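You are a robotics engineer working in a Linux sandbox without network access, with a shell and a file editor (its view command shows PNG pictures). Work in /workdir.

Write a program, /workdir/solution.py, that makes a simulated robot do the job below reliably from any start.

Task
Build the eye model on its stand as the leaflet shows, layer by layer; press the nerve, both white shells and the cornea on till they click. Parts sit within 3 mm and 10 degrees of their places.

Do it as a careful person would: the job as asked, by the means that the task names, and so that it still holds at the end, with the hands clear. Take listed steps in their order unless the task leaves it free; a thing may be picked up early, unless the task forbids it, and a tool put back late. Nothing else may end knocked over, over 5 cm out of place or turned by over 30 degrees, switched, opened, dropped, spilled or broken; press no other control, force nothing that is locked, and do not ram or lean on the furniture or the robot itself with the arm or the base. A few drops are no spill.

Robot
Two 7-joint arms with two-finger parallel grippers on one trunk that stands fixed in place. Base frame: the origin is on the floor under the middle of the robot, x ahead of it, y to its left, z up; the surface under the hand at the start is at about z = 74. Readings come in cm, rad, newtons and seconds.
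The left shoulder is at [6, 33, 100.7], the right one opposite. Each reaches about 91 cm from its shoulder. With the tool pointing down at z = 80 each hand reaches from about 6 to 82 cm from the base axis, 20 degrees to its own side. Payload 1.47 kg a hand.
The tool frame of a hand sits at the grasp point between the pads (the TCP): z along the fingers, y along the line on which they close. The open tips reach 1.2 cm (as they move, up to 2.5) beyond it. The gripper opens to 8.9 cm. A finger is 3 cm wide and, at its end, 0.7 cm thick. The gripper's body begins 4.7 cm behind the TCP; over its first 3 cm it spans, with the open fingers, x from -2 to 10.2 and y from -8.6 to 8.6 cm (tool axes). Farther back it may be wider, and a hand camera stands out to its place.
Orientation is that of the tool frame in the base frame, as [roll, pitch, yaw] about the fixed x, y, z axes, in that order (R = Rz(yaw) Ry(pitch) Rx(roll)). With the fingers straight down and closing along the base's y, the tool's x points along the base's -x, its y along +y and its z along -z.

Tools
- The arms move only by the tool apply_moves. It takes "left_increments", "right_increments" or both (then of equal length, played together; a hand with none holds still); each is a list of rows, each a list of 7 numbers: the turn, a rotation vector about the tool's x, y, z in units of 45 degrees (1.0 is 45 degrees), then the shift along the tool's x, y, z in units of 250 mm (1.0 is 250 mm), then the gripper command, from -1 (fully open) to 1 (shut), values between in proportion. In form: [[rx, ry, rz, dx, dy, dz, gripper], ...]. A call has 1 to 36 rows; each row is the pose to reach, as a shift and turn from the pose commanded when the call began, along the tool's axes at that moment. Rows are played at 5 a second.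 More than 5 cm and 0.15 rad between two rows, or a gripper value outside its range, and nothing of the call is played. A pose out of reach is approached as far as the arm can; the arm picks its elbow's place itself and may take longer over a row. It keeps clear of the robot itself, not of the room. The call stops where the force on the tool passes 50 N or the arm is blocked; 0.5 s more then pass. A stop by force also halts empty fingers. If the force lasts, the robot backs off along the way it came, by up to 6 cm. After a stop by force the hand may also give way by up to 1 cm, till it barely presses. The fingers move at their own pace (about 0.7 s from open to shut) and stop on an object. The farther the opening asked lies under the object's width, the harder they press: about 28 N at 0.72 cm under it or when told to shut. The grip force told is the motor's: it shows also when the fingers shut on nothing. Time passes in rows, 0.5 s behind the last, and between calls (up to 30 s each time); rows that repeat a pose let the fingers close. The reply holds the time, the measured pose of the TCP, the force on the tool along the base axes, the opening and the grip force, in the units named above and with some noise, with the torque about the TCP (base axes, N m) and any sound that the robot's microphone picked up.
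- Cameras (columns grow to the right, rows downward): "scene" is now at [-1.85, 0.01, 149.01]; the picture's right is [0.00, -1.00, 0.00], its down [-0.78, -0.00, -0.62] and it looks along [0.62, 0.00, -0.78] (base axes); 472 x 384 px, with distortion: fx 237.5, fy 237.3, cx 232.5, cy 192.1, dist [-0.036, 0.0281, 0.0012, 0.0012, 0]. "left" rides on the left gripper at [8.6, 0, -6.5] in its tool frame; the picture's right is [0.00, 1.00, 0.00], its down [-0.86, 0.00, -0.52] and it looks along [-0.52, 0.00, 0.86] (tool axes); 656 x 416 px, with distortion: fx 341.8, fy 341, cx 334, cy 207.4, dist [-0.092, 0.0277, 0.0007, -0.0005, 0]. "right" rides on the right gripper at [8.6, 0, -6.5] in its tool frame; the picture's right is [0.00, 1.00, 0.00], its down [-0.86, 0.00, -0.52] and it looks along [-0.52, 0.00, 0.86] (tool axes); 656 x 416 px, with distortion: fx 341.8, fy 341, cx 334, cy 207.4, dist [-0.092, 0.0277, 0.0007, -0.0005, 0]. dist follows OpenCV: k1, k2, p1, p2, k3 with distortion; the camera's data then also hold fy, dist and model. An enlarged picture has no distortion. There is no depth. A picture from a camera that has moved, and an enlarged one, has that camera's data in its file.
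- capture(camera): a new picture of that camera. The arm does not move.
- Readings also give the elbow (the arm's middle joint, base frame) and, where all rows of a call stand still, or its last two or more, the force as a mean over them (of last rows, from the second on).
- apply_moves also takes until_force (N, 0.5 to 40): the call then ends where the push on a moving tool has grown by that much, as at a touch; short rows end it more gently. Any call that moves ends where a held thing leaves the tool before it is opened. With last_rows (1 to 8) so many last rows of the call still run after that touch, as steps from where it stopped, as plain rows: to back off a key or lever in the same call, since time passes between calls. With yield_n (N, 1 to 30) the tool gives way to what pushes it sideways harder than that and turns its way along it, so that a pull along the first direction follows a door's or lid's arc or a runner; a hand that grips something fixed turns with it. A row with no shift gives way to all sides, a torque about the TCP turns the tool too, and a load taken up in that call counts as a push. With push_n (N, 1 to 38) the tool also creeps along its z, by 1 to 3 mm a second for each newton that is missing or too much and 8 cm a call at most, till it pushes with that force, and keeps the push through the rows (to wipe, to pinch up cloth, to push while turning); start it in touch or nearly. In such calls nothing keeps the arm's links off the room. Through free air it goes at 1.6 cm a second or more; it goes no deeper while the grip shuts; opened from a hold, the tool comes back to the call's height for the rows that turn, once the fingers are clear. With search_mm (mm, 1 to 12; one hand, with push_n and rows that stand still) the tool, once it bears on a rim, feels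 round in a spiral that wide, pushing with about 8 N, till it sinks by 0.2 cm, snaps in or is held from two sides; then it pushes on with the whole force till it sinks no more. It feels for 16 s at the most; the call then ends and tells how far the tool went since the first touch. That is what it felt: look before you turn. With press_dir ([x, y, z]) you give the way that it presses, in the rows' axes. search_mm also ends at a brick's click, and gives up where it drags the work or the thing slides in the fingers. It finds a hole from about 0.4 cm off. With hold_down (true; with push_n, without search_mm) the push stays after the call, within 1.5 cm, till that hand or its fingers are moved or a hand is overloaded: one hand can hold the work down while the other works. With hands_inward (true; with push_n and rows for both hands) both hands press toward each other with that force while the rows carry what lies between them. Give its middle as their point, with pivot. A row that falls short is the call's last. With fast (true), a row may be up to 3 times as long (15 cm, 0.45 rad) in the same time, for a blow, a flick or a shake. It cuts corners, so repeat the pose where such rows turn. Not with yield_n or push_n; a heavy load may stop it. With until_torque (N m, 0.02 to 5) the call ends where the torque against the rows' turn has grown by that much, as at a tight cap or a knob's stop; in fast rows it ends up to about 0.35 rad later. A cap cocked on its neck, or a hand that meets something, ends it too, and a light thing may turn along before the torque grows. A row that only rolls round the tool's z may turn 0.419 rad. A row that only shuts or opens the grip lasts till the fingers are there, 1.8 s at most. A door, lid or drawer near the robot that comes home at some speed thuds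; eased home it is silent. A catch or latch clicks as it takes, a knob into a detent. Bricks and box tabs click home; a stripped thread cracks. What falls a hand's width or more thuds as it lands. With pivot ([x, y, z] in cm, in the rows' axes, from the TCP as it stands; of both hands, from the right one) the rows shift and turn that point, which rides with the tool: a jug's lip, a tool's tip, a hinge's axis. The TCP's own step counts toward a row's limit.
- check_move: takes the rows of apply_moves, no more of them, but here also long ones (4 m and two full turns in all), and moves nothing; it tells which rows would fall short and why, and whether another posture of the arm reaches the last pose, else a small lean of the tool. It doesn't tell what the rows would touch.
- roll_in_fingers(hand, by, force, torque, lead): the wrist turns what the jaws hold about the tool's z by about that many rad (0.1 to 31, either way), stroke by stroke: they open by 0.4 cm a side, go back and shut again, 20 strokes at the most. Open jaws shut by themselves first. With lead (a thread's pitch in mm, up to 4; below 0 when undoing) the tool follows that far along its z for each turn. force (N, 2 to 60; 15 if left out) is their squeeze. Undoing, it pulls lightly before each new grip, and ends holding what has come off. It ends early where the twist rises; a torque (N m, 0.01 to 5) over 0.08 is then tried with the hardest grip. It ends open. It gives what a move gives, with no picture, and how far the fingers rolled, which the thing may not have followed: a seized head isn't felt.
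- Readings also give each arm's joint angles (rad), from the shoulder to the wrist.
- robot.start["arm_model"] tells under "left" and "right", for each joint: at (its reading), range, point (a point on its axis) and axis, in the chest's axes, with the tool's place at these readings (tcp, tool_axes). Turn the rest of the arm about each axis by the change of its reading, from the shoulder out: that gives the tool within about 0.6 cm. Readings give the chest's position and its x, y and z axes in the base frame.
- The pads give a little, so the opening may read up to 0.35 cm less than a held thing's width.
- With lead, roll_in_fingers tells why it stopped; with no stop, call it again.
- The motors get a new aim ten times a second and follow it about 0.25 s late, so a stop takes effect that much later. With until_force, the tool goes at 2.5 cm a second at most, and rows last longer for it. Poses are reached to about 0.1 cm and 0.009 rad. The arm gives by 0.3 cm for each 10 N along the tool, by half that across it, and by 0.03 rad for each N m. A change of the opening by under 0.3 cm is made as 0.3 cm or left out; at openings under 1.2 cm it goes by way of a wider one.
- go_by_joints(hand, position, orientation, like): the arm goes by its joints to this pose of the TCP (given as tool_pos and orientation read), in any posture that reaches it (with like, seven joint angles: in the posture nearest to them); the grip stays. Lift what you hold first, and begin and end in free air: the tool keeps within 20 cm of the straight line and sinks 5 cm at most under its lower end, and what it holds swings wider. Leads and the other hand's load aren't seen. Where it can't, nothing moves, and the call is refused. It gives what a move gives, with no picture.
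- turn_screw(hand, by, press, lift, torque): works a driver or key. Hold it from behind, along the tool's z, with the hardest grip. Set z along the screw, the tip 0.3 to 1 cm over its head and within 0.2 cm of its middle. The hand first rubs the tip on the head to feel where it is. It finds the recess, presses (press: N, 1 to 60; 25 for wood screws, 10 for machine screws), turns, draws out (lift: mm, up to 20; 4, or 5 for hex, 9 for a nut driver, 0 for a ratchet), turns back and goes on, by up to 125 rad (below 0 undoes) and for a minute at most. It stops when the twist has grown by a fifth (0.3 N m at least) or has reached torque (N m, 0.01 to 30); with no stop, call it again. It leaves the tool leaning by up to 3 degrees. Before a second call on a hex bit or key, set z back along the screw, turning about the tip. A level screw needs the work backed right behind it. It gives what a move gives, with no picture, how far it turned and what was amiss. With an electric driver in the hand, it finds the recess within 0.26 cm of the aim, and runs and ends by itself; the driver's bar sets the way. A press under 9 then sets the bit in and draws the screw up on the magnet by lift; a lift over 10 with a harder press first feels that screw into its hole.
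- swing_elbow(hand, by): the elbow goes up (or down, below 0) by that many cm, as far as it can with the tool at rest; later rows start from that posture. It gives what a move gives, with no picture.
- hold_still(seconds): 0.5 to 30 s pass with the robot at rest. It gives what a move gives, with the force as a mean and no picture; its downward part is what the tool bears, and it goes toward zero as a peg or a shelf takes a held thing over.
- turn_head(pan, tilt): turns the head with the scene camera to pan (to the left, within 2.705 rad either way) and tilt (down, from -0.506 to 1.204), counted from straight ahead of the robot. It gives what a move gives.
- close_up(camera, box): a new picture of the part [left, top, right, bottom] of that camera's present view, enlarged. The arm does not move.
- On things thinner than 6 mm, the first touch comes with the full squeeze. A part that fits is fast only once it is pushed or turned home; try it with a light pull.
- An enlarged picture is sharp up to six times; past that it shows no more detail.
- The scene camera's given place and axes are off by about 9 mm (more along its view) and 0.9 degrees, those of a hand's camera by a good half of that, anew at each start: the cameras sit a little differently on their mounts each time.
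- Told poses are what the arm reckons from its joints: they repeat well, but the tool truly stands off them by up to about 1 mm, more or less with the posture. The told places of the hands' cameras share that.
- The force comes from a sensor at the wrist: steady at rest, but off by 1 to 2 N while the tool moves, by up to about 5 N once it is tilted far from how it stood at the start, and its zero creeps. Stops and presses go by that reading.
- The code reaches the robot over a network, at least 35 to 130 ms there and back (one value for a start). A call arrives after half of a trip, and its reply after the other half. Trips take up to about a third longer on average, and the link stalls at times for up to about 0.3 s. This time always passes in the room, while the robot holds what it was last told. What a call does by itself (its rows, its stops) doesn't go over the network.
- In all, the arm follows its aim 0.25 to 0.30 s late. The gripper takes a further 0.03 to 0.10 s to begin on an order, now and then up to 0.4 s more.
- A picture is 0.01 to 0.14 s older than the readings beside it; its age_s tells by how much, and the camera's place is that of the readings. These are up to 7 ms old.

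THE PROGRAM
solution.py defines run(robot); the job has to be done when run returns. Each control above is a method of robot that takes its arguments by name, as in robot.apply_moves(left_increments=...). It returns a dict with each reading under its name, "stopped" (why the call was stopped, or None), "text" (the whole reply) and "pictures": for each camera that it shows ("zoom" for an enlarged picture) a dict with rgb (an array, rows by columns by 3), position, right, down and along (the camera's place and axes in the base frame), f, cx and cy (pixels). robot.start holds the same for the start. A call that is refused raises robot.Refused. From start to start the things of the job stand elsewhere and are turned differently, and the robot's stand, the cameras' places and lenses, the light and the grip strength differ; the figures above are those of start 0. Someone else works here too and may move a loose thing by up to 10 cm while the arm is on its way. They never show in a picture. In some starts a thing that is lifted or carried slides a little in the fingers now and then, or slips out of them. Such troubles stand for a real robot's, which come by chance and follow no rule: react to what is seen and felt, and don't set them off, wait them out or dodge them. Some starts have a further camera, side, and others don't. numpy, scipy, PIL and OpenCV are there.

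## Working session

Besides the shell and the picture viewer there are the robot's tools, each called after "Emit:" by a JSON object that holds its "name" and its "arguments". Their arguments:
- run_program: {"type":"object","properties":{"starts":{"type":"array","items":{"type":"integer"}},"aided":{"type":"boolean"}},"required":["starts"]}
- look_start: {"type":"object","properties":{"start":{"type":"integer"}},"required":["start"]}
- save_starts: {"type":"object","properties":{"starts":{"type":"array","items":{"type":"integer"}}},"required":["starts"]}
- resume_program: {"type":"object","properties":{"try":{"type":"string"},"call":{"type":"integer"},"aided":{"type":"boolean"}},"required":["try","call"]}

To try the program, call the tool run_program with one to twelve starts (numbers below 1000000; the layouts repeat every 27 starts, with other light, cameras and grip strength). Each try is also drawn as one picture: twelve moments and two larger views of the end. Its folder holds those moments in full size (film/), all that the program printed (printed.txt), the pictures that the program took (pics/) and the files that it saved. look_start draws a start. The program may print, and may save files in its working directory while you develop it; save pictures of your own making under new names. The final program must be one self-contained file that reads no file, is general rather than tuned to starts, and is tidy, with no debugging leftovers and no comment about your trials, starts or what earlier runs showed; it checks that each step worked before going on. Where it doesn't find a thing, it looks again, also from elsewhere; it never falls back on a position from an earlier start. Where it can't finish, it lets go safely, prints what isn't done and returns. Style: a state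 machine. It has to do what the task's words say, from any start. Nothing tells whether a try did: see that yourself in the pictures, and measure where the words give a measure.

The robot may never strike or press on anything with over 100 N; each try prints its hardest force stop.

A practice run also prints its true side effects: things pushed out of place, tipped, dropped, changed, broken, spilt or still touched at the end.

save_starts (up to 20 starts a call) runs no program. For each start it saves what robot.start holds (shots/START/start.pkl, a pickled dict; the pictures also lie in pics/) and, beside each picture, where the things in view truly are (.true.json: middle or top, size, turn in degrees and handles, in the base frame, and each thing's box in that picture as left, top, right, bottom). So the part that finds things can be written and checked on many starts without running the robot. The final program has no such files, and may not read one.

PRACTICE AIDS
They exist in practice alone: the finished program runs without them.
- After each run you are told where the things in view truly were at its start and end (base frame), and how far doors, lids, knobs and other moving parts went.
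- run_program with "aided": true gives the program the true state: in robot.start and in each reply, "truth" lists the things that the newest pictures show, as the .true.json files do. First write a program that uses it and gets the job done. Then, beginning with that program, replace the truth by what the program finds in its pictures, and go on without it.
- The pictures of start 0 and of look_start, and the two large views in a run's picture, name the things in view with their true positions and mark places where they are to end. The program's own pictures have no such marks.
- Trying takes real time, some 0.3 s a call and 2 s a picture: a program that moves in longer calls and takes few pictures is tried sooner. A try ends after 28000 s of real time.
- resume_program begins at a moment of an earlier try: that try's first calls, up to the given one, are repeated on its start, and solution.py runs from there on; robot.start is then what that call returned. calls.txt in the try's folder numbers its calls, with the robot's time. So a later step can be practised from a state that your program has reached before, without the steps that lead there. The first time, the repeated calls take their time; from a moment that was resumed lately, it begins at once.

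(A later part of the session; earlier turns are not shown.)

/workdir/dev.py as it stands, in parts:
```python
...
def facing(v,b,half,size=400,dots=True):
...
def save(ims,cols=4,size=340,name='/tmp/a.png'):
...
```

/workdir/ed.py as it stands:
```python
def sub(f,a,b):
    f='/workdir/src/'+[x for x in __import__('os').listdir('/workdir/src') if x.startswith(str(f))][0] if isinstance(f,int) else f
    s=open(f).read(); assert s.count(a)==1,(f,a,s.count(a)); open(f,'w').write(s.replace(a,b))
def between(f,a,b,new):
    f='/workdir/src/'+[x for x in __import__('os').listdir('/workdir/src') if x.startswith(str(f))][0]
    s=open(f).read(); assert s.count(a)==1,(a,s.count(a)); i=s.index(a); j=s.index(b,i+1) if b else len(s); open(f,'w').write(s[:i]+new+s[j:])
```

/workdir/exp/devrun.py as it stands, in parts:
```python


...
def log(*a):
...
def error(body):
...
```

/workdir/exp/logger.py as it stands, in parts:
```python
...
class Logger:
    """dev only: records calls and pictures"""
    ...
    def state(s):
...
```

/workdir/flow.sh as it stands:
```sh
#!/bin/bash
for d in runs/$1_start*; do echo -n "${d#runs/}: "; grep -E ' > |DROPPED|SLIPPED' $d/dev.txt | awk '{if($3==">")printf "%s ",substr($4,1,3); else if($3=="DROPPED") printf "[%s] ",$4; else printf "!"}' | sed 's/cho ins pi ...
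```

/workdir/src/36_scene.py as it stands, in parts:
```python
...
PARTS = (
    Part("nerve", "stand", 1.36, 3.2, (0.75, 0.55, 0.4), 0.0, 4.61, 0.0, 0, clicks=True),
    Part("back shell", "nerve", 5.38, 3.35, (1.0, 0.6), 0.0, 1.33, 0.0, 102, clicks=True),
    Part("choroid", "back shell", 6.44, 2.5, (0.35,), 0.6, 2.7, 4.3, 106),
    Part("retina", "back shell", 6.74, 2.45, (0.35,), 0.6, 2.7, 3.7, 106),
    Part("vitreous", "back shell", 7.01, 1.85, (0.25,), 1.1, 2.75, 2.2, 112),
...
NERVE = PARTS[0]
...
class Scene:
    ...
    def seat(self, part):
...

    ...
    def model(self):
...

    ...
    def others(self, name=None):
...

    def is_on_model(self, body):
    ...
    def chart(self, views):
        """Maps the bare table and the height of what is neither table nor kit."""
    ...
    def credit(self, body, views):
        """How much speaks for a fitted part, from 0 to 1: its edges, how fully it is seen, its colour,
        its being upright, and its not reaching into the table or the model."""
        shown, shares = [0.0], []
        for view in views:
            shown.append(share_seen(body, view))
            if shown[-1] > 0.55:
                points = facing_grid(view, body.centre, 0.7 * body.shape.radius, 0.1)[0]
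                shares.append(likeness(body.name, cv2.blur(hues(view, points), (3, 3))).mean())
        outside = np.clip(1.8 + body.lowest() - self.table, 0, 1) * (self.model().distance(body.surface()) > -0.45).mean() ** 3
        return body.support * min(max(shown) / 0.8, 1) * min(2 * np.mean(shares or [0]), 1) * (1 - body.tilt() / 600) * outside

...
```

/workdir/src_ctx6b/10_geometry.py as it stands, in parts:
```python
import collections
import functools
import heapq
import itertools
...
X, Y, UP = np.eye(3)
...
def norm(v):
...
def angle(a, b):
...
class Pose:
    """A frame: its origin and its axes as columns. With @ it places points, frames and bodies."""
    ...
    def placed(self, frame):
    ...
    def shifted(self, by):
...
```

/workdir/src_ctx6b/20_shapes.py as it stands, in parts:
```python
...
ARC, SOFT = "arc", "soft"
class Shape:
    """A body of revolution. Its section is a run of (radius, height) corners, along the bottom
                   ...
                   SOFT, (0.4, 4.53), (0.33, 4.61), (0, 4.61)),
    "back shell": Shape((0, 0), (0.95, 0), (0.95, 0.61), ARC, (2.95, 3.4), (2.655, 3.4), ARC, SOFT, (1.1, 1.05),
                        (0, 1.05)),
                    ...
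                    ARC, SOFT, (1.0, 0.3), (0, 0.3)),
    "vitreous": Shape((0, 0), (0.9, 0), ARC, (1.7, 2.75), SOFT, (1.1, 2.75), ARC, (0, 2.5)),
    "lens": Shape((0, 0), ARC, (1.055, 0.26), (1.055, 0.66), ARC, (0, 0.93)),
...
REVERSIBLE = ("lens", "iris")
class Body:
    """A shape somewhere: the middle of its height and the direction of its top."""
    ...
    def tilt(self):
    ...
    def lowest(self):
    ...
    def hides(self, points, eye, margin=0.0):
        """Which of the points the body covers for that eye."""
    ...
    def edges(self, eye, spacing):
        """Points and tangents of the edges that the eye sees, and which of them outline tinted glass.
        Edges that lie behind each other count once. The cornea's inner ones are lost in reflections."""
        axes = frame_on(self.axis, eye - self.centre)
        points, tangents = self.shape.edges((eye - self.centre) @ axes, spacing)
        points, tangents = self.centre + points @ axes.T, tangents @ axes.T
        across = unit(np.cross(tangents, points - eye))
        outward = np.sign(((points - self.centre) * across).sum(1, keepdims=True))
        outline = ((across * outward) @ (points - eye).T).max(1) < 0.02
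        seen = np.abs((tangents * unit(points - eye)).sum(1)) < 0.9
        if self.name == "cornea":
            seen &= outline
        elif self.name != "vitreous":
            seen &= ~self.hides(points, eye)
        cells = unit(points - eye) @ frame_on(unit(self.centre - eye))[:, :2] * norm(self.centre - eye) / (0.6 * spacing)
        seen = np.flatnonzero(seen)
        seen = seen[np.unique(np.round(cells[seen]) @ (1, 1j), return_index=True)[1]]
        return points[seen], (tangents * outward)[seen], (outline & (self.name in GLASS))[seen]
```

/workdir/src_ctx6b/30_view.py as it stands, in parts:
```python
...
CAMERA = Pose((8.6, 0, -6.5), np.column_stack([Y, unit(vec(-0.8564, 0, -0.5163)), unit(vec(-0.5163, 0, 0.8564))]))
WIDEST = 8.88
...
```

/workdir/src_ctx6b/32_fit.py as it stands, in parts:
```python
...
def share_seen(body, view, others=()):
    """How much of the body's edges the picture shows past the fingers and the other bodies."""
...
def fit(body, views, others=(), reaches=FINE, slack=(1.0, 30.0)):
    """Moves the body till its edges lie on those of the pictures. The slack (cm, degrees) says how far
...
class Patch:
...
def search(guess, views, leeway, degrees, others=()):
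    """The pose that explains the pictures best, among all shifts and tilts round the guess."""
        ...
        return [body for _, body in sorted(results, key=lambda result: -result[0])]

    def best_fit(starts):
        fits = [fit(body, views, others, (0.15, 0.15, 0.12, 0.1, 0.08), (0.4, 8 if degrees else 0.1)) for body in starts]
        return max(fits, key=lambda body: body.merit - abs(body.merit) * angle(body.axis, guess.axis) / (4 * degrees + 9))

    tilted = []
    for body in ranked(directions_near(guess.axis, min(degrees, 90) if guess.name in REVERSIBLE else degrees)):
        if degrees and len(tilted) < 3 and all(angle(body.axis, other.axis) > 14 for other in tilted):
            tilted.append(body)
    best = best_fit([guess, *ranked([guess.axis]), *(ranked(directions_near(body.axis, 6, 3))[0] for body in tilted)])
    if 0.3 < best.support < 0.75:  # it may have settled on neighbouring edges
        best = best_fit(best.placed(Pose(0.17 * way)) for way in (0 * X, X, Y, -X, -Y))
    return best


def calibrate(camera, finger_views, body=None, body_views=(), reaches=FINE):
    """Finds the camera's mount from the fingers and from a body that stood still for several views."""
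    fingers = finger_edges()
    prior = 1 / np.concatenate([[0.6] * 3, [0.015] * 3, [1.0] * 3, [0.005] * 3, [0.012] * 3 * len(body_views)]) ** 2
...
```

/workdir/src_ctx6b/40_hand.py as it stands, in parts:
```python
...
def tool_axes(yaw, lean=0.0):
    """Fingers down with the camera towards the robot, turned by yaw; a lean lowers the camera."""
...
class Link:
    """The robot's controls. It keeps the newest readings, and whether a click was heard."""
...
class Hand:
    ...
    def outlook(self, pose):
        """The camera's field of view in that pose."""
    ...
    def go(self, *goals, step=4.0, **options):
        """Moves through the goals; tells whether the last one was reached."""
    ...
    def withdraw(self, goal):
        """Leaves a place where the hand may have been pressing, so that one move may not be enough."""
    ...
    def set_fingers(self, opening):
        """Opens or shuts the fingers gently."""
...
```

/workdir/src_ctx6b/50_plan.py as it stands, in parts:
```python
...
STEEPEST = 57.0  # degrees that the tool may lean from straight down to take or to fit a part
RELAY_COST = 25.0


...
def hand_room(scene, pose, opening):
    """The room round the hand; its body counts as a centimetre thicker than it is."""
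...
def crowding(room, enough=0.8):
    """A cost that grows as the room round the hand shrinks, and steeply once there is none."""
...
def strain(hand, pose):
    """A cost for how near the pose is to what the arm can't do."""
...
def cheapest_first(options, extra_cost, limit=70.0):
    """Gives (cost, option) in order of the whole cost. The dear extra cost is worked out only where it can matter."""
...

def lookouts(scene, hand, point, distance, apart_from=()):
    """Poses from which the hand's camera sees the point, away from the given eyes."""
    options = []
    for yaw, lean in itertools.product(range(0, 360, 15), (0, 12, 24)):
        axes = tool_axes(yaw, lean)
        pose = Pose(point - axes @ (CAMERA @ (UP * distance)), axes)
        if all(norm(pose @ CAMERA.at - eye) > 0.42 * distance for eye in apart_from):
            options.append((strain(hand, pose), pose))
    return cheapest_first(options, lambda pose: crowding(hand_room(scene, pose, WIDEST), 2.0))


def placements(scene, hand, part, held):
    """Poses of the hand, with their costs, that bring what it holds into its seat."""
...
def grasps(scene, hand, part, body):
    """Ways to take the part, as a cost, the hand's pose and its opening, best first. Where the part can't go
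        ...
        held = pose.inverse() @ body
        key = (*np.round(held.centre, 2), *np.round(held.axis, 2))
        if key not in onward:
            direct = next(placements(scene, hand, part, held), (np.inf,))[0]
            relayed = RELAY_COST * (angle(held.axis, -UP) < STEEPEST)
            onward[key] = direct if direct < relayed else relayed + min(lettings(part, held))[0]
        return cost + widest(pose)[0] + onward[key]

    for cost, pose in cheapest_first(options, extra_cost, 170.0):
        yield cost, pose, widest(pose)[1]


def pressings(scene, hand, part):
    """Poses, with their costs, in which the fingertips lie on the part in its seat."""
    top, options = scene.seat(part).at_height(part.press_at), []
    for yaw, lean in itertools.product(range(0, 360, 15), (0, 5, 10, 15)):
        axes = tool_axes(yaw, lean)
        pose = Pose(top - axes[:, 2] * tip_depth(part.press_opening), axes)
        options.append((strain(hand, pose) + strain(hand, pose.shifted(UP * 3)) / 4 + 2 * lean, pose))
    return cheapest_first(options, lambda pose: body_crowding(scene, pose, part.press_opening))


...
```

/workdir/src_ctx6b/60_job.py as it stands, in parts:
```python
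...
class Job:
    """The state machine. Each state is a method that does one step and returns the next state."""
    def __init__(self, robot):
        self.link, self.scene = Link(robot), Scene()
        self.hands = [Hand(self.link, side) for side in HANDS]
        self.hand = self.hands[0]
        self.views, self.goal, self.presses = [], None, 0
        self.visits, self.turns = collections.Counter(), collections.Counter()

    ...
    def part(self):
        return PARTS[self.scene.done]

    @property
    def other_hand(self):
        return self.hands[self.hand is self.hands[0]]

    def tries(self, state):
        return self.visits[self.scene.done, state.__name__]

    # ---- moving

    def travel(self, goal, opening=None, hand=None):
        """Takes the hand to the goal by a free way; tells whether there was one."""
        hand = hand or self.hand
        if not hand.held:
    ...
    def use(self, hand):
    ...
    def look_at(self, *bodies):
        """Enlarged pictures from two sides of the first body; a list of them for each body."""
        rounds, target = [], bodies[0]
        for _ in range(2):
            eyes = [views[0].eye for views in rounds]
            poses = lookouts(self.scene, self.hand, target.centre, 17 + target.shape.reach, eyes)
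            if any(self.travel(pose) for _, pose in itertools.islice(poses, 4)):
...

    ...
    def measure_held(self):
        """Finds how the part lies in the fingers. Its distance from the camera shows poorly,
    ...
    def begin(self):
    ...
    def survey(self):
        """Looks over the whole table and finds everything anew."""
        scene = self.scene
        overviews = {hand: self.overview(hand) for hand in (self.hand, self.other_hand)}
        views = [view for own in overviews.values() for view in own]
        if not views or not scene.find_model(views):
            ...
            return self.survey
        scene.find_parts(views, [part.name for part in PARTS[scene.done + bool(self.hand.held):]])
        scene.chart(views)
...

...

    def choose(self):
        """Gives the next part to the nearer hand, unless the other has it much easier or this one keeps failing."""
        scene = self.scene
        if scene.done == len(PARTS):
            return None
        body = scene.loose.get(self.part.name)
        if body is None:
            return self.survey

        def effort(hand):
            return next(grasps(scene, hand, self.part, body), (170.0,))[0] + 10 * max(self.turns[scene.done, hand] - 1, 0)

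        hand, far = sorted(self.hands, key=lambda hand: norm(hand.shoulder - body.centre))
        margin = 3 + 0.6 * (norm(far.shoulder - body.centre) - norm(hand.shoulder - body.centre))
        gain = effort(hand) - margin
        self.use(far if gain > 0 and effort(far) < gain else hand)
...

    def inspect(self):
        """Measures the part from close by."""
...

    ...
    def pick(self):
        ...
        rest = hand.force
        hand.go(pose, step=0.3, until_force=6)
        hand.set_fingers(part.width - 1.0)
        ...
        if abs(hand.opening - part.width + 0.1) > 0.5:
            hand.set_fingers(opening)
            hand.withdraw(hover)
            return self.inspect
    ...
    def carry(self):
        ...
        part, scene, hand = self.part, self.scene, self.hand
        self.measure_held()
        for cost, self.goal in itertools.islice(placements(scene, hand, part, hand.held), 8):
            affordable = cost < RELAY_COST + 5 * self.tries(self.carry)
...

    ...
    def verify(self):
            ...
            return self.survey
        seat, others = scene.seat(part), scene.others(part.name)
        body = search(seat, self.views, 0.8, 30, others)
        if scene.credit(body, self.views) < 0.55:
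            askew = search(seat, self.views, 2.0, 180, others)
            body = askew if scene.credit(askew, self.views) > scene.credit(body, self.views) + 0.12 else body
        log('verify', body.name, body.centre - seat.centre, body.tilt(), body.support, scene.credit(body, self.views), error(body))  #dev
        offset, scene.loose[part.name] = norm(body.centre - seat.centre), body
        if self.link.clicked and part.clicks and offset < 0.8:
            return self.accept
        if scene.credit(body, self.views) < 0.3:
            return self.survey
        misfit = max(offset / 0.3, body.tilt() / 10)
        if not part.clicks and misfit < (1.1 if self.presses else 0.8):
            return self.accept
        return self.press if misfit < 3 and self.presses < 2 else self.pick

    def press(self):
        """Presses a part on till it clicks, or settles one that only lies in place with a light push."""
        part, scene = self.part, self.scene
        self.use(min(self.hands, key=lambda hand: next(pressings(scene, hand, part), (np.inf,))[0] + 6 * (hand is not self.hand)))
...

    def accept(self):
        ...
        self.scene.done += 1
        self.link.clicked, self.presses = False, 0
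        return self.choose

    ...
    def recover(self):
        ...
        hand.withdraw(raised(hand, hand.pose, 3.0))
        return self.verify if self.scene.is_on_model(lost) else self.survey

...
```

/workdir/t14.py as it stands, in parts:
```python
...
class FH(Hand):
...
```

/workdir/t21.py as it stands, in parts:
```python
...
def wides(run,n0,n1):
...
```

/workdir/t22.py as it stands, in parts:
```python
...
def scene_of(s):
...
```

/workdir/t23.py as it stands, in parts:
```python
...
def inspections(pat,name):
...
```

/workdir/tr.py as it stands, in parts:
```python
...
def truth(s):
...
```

View /tmp/a.png

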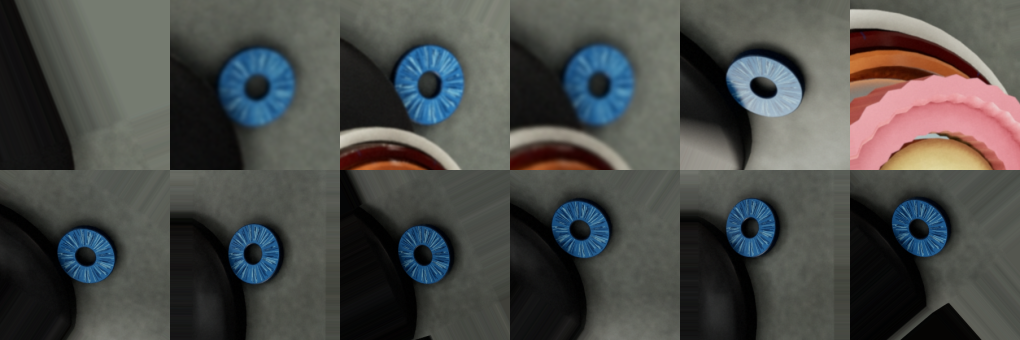

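```bash
cd /workdir && python - <<'EOF'
from ed import *
sub(10,"import collections\n","import collections\nimport copy\n")
sub(20,'"vitreous": Shape((0, 0), (0.9, 0), ARC,','"vitreous": Shape((0, 0), SOFT, (0.9, 0), ARC,')
sub(20,'''        if self.name == "cornea":
            seen &= outline
        elif self.name != "vitreous":
            seen &= ~self.hides(points, eye)
''','''        seen &= outline if self.name == "cornea" else ~self.hides(points, eye)
''')
sub(20,'"back shell": Shape((0, 0), (0.95, 0),','"back shell": Shape((0, 0), (0.42, 0), (0.95, 0),')
sub(32,'''        if degrees and len(tilted) < 3 and all(angle(body.axis, other.axis) > 14 for other in tilted):
''','''        apart = all(angle(body.axis, other.axis) > 14 for other in tilted)
        turned_over = body.tilt() > 140 and all(other.tilt() <= 140 for other in tilted)
        if degrees and (len(tilted) < 3 and apart or turned_over):
''')
sub(50,'''def lookouts(scene, hand, point, distance, apart_from=()):
    """Poses from which the hand's camera sees the point, away from the given eyes."""
    options = []
    for yaw, lean in itertools.product(range(0, 360, 15), (0, 12, 24)):
        axes = tool_axes(yaw, lean)
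        pose = Pose(point - axes @ (CAMERA @ (UP * distance)), axes)
        if all(norm(pose @ CAMERA.at - eye) > 0.42 * distance for eye in apart_from):
            options.append((strain(hand, pose), pose))
    return cheapest_first(options, lambda pose: crowding(hand_room(scene, pose, WIDEST), 2.0))
''','''def lookouts(scene, hand, body, apart_from):
    """Poses, with their costs, from which the hand's camera sees the body, away from the given eyes."""
    options, distance = [], 17 + body.shape.reach
    for yaw, lean in itertools.product(range(0, 360, 15), (0, 12, 24)):
        axes = tool_axes(yaw, lean)
        pose = Pose(body.centre - axes @ (CAMERA @ (UP * distance)), axes)
        if all(norm(pose @ CAMERA.at - eye) > 0.42 * distance for eye in apart_from):
            options.append((strain(hand, pose), pose))

    def extra_cost(pose):
        hidden = 0 if scene.is_on_model(body) else 1 - share_seen(body, hand.outlook(pose), scene.others(body.name))
        return crowding(hand_room(scene, pose, WIDEST), 2.0) + 30 * max(hidden - 0.1, 0)

    return cheapest_first(options, extra_cost)
''')
sub(60,"lookouts(self.scene, self.hand, target.centre, 17 + target.shape.reach, eyes)","lookouts(self.scene, self.hand, bodies[0], eyes)")
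sub(60,"rounds, target = [], bodies[0]","rounds = []")
sub(36,"shown.append(share_seen(body, view))","shown.append(share_seen(body, view, [] if self.is_on_model(body) else [self.model()]))")
sub(50,'''def pressings(''','''def grasp_cost(scene, hand, part):
    return next(grasps(scene, hand, part, scene.loose[part.name]), (HOPELESS,))[0]


def blocker(scene, hand, part, cost):
    """The nearest loose part, if this one would be much easier to take without its neighbours."""
    def gap(other):
        return norm(scene.loose[other.name].centre - scene.loose[part.name].centre) - other.shape.radius - part.shape.reach

    near = [other for other in PARTS if other is not part and other.name in scene.loose and gap(other) < 3]
    if cost < 2 * RELAY_COST or not near:
        return None
    cleared = copy.copy(scene)
    cleared.loose = {name: body for name, body in scene.loose.items() if all(name != other.name for other in near)}
    return min(near, key=gap) if grasp_cost(cleared, hand, part) < cost - RELAY_COST else None


def pressings(''')
sub(50,"cheapest_first(options, extra_cost, 170.0)","cheapest_first(options, extra_cost, HOPELESS)")
sub(50,"RELAY_COST = 25.0\n","RELAY_COST = 25.0  # the cost of putting a part down to take it anew\nHOPELESS = 170.0  # grasps that cost more aren't tried\n")
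between(60,"    def choose(self):","    def inspect(self):",'''    def choose(self):
        """Turns to the next part, or first to a neighbour that leaves the fingers no room beside it."""
        scene, self.obstacle = self.scene, None
        if scene.done == len(PARTS):
            return None
        if self.part.name not in scene.loose:
            return self.survey
        cost, hand = self.best_hand()
        self.obstacle = blocker(scene, hand, self.part, cost)
        self.use(self.best_hand()[1] if self.obstacle else hand)
        self.turns[scene.done, self.hand] += 1
        log('chosen', self.part.name, cost)  #dev
        return self.inspect

''')
sub(60,'''    # ---- moving
''','''    def best_hand(self):
        """The cost and the hand to take the part with: the nearer, unless the other has it much easier or this one keeps failing."""
        scene, centre = self.scene, self.scene.loose[self.part.name].centre

        def effort(hand):
            return grasp_cost(scene, hand, self.part) + 10 * max(self.turns[scene.done, hand] - 1, 0), hand

        near, far = sorted(self.hands, key=lambda hand: norm(hand.shoulder - centre))
        margin = 3 + 0.6 * (norm(far.shoulder - centre) - norm(near.shoulder - centre))
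        first = effort(near)
        second = effort(far) if first[0] > margin else first
        return second if second[0] < first[0] - margin else first

    # ---- moving
''')
sub(60,"        return PARTS[self.scene.done]\n","        return self.obstacle or PARTS[self.scene.done]\n")
sub(60,"self.views, self.goal, self.presses = [], None, 0","self.views, self.goal, self.obstacle, self.presses, self.misses = [], None, None, 0, 0")
sub(60,"[part.name for part in PARTS[scene.done + bool(self.hand.held):]]","[part.name for part in PARTS[scene.done:] if not (self.hand.held and part is self.part)]")
sub(60,'''        scene = self.scene
        body = scene.loose.get(self.part.name)
        if body is None or scene.is_on''','''        scene, self.obstacle = self.scene, None
        body = scene.loose.get(self.part.name)
        if body is None or scene.is_on''')
sub(60,"return self.verify if self.scene.is_on_model(lost) else self.survey","return self.verify if self.scene.is_on_model(lost) and not self.obstacle else self.survey")
sub(60,'''        self.measure_held()
        for cost, self.goal in itertools.islice(placements(scene, hand, part, hand.held), 8):''','''        self.measure_held()
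        for cost, self.goal in itertools.islice(placements(scene, hand, part, hand.held), 0 if self.obstacle else 8):''')
sub(60,"hand.go(pose, step=0.3, until_force=6)","hand.go(pose.shifted(-UP * 0.15 * min(self.misses, 2)), step=0.3, until_force=6)")
sub(60,'''            hand.set_fingers(opening)
            hand.withdraw(hover)''','''            self.misses += 1
            hand.set_fingers(opening)
            hand.withdraw(hover)''')
sub(60,"self.link.clicked, self.presses = False, 0\n        return self.choose","self.link.clicked, self.presses, self.misses = False, 0, 0\n        return self.choose")
EOF
grep -n "def between" -A8 ed.py | head -12; grep -c "def inspect" src/60_job.py; python t22.py | cut -c1-120| grep -v "c0.[01]"; python t23.py
```

```text
4:def between(f,a,b,new):
5-    f='/workdir/src/'+[x for x in __import__('os').listdir('/workdir/src') if x.startswith(str(f))][0]
6-    s=open(f).read(); assert s.count(a)==1,(a,s.count(a)); i=s.index(a); j=s.index(b,i+1) if b else len(s); open(f,'w').write(s[:i]+new+s[j:])
1
back shell bare [0, 0, 0, 0] cov [1, 1, 0, 1] hue [array([0.05, 0.  , 0.49], dtype=float32), array([ 0.04, -0.02,  0.6 ]
   [55.75 16.25 75.96] [56.03 16.09 76.05] t169 s0.80 m258 c0.57
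   [65.25 61.75 75.96] [64.39 62.49 75.58] t41 s0.56 m34 c0.52
  true [56.03 16.09 76.04] t169 s0.80 m258 c0.57
choroid bare [0, 0, 0, 0] cov [1, 1, 0, 1] hue [array([ 0.46, -0.01,  0.  ], dtype=float32), array([ 0.53, -0.03, -0.11]
   [54.25  5.75 76.01] [54.65  5.13 75.23] t175 s0.59 m157 c0.42
  true [54.76  5.27 75.2 ] t178 s0.71 m218 c0.50
vitreous bare [0, 0, 0, 0] cov [1, 1, 0, 1] hue [array([-0.05, -0.05,  0.39], dtype=float32), array([-0.07, -0.08,  0.34
   [ 67.25 -19.75  76.03] [ 67.33 -19.88  75.62] t19 s0.55 m98 c0.54
   [69.   47.75 76.03] [65.3  44.18 80.16] t144 s0.46 m20 c0.26
   [49.   39.25 76.03] [49.77 41.02 76.48] t94 s0.26 m-4 c0.20
   [54.5  49.25 76.03] [52.2  49.25 75.39] t52 s0.59 m28 c0.53
   [56.25 28.   76.03] [56.51 28.11 75.71] t68 s0.29 m-1 c0.26
  true [ 67.27 -19.9   76.35] t162 s0.66 m85 c0.48
012_start28 1 0.89 0
012_start35 1 0.84 0
012_start37 0 0.74 0
012_start39 1 0.86 0
013_start57 0 0.88 0
013_start58 7 0.73 8
013_start60 101 0.73 153
013_start60 135 0.26 153
013_start67 1 0.87 0
```

```bash
cd /workdir && python - <<'EOF'
from t23 import *
ims=[]
for run,a,b,l in [x for x in inspections('013_start60','vitreous')][1:3]:
    vs=wides(run,a,b); S=scene_of(vs[-1].state); g=S.loose['vitreous']; b=search(g,vs,1.5,180); t=fit(Body('vitreous',(67.35,-19.75,75.9),(-.09,-.45,-.89)),vs,slack=(.5,5))
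    for x in (b,t): print(x.centre,x.axis,x.tilt().__round__(),round(x.support,2),round(x.merit),x.lowest()); ims+=[facing(v,x,2.5,300,1) for v in vs]
save(ims,4,280)
EOF
```

```text
[ 67.25 -19.53  75.58] [ 0.19 -0.96 -0.19] 101 0.73 77 73.53101874110627
[ 67.36 -19.74  75.78] [-0.08 -0.43 -0.9 ] 154 0.64 59 73.79837605084566
[ 67.26 -19.57  75.55] [ 0.2  -0.96 -0.2 ] 101 0.71 74 73.50602518711591
[ 67.39 -19.8   75.75] [-0.1  -0.43 -0.9 ] 154 0.61 57 73.76051723916879
```

View /tmp/a.png

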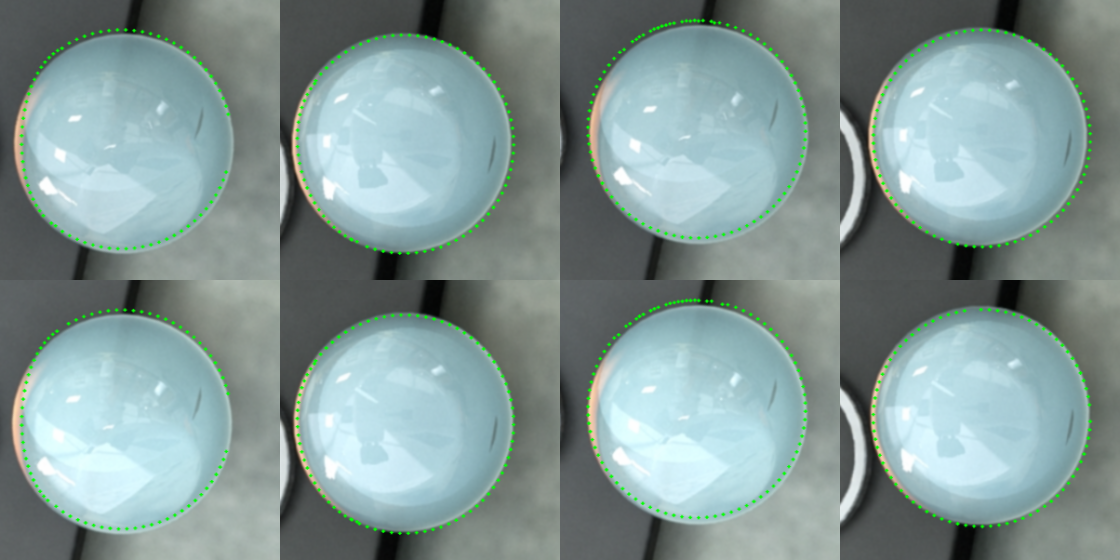

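```bash
cd /workdir && python - <<'EOF'
from ed import *
sub(32,'''        best = best_fit(best.placed(Pose(0.17 * way)) for way in (0 * X, X, Y, -X, -Y))
    return best
''','''        best = best_fit(best.placed(Pose(0.17 * way)) for way in (0 * X, X, Y, -X, -Y))
    if best.name == "vitreous" and all((view.eye - best.centre) @ best.axis < 2 for view in views):
        # With its flat top out of sight it is a plain ball: either it lies on that top, or it is held as before.
        axis = -UP if degrees == 180 else guess.axis
        best = fit(Body(best.name, best.centre + 0.37 * (best.axis - axis), axis), views, others, slack=(0.4, 0.1))
    return best
''')
EOF
python t23.py | tail -3; python t20.py 0 | grep -E 'vitre|lens|back' | sed -E 's#[0-9.]+/([0-9.]+/m)#\1#g'; grep -n "def inspect" -A16 src/60_job.py | grep -v '#dev' | cut -c1-150
```

```text
013_start60 180 0.66 153
013_start60 180 0.15 153
013_start67 1 0.87 0
back  absent 0.22/m6.1 0.16/m6.6 0.14/m0.1 0.12/m3.4
back  there 0.81/m0.5 0.87/m0.2 0.85/m0.4 0.91/m0.3
vitre absent 0.00/m3.8 0.00/m4.4 0.00/m2.7 0.00/m3.8
vitre there 0.93/m0.4 0.94/m0.4 0.95/m0.3 0.93/m0.3
lens absent 0.08/m4.9 0.25/m9.1 0.09/m4.3 0.22/m8.7
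lens there 0.95/m0.4 0.94/m0.4 0.87/m0.2 0.93/m0.3
225:    def inspect(self):
226-        """Measures the part from close by."""
227-        scene, guess = self.scene, self.scene.loose[self.part.name]
228-        self.views, = self.look_at(guess)
229-        body = search(guess, self.views, 1.5, 180, scene.others(guess.name))
230-        if body.name in REVERSIBLE and body.tilt() > 90:
231-            body.axis = -body.axis
233-        mistaken = body.name == "back shell" and search(Body("front shell", body.centre), self.views, 1.5, 180).merit > body.merit
234-        if mistaken or body.support < 0.5 or scene.credit(body, self.views) < 0.25:
235-            scene.doubts.append(guess)
236-            return self.survey
237-        scene.loose[body.name] = body
238-        return self.verify if norm(body.centre - scene.seat(self.part).centre) < 0.5 else self.pick
239-
240-    # ---- states: taking
241-
```

```bash
cd /workdir && python - <<'EOF'
from ed import *
between(60,"        seat, others = scene.seat(part), scene.others(part.name)\n        body = search(seat","    def press(self):",'''        seat, others = scene.seat(part), scene.others(part.name)
        body = scene.loose[part.name] = search(seat, self.views, 0.8, 30, others)
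        credit = scene.credit(body, self.views)
        log('verify', body.name, body.centre - seat.centre, body.tilt(), body.support, credit, error(body))  #dev
        if self.link.clicked and part.clicks and norm(body.centre - seat.centre) < 0.8:
            return self.accept
        if credit < 0.55:
            askew = search(seat, self.views, 2.0, 180, others)
            if scene.credit(askew, self.views) > credit + 0.12:
                body = scene.loose[part.name] = askew
            log('askew', askew.centre - seat.centre, askew.tilt(), scene.credit(askew, self.views))  #dev
        if scene.credit(body, self.views) < 0.3:
            return self.survey
        misfit = max(norm(body.centre - seat.centre) / 0.3, body.tilt() / 10)
        if not part.clicks and misfit < (1.1 if self.presses else 0.8):
            return self.accept
        return self.press if misfit < 3 and self.presses < 2 else self.pick

''')
sub(60,'''        if body.name in REVERSIBLE and body.tilt() > 90:
            body.axis = -body.axis
''','')
sub(32,'''    if best.name == "vitreous" and''','''    if best.name in REVERSIBLE and best.axis @ guess.axis < 0:
        best.axis = -best.axis
    if best.name == "vitreous" and''')
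sub(60,"body = search(guess, self.views, 1.5, 180, scene.others(guess.name))\n","body = search(Body(guess.name, guess.centre) if guess.name in REVERSIBLE else guess, self.views, 1.5, 180, scene.others(guess.name))\n")
EOF
cat > exp/flips.py <<'EOF'
# dev only: turns parts upside down, then lets the program right them
def drive(job,part,righting):
    job.obstacle=part; job.visits.clear(); job.turns.clear(); job.misses=0
    if part.name not in job.scene.loose: job.survey(); return False
    c,h=job.best_hand(); job.use(h); state=job.inspect; n=0
    while state.__name__ not in ('choose','review') and n<12:
        log('>',state.__name__,job.hand.side); n+=1; job.visits[0,state.__name__]+=1
        if righting and state.__name__=='pick' and job.scene.loose[part.name].tilt()<35: return True
        try: state=state()
        except Slipped: state=job.recover
        except (Stuck,ROBOT.Refused) as e: log('STUCK',repr(e)[:200]); state=job.regroup
    return False
def run(robot):
    global ROBOT,unrest,holds
    ROBOT=robot=Logger(robot); job=robot.job=Job(robot); u0,h0=unrest,holds
    try:
        job.begin(); job.survey(); g=np.random.default_rng(int(abs(robot.start['left_tool_pos'][0]*1000)))
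        for k in g.permutation([1,2,3,4,6,8,9])[:4]:
            p=PARTS[k]; L=45 if k<5 else 20
            unrest=lambda part,tilt:max((135 if k<5 else 100)-tilt,0); holds=lambda part:[(L,part.pinch,b,0) for b in part.bites]
            log('INVERT',p.name); drive(job,p,False); unrest,holds=u0,h0; job.obstacle=None; job.visits.clear(); job.survey()
            for a in range(4):
                log('RIGHT',p.name,a,'true tilt',ROBOT.truth[p.name]['tilt'])
                if drive(job,p,True): break
            log('RESULT',p.name,a,'true tilt',ROBOT.truth[p.name]['tilt'])
    except Exception:
        import traceback; print(traceback.format_exc()[-700:]); log(traceback.format_exc())
EOF
python - <<'EOF'
from t22 import *
from t14 import FH,R
vs=wides('013_start65',100,123); S=scene_of(vs[-1].state); S.chart([v for v in vs if v.wide][:4]); h=FH(Link(R),'left'); t=time.time()
c=grasp_cost(S,h,NERVE); o=blocker(S,h,NERVE,c); print(c,o and o.name,o and grasp_cost(S,h,o),time.time()-t)
EOF
./build.sh src/*.py exp/logger.py exp/devrun.py exp/flips.py; rm -rf src_ctx6c; cp -r src src_ctx6c
```

```text
170.0 back shell 0.26148467280179577 3.284816026687622
1916 solution.py
```

```bash
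cd /workdir && ls && wc -l src/*.py && cat build.sh && cat exp/flips.py
```

```text
M6.pkl
M8.pkl
__pycache__
ba.py
ba2.py
ba3.pkl
ba3.py
build.sh
col.py
dev.py
dev0.py
ed.py
exp
final.py
fing.py
fing2.py
flow.sh
gs.py
kin.py
m9.pkl
mont.py
mounts5.pkl
pics
pics.py
poses5.pkl
runs
seq.py
shots
showlog.py
solution.py
src
src_ctx3
src_ctx5a
src_ctx6a
src_ctx6b
src_ctx6c
start0
sumlog.py
t1.py
t10.py
t11.py
t12.py
t13.py
t14.py
t15.py
t16.py
t17.py
t18.py
t19.py
t2.py
t20.py
t21.py
t22.py
t23.py
t3.py
t4.py
t5.py
t6.py
t7.py
t8.py
t9.py
tr.py
v
wide.py
   99 src/10_geometry.py
  187 src/20_shapes.py
  103 src/30_view.py
  216 src/32_fit.py
  158 src/34_survey.py
  147 src/36_scene.py
  223 src/40_hand.py
  281 src/50_plan.py
  432 src/60_job.py
 1846 total
#!/bin/bash
# build.sh [extra files]: concatenates the sources (or the given list) into solution.py
cd /workdir; cat "$@" > solution.py; python -m py_compile solution.py && wc -l solution.py
# dev only: turns parts upside down, then lets the program right them
def drive(job,part,righting):
    job.obstacle=part; job.visits.clear(); job.turns.clear(); job.misses=0
    if part.name not in job.scene.loose: job.survey(); return False
    c,h=job.best_hand(); job.use(h); state=job.inspect; n=0
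    while state.__name__ not in ('choose','review') and n<12:
        log('>',state.__name__,job.hand.side); n+=1; job.visits[0,state.__name__]+=1
        if righting and state.__name__=='pick' and job.scene.loose[part.name].tilt()<35: return True
        try: state=state()
        except Slipped: state=job.recover
        except (Stuck,ROBOT.Refused) as e: log('STUCK',repr(e)[:200]); state=job.regroup
    return False
def run(robot):
    global ROBOT,unrest,holds
    ROBOT=robot=Logger(robot); job=robot.job=Job(robot); u0,h0=unrest,holds
    try:
        job.begin(); job.survey(); g=np.random.default_rng(int(abs(robot.start['left_tool_pos'][0]*1000)))
        for k in g.permutation([1,2,3,4,6,8,9])[:4]:
            p=PARTS[k]; L=45 if k<5 else 20
            unrest=lambda part,tilt:max((135 if k<5 else 100)-tilt,0); holds=lambda part:[(L,part.pinch,b,0) for b in part.bites]
            log('INVERT',p.name); drive(job,p,False); unrest,holds=u0,h0; job.obstacle=None; job.visits.clear(); job.survey()
            for a in range(4):
                log('RIGHT',p.name,a,'true tilt',ROBOT.truth[p.name]['tilt'])
                if drive(job,p,True): break
            log('RESULT',p.name,a,'true tilt',ROBOT.truth[p.name]['tilt'])
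    except Exception:
        import traceback; print(traceback.format_exc()[-700:]); log(traceback.format_exc())
```

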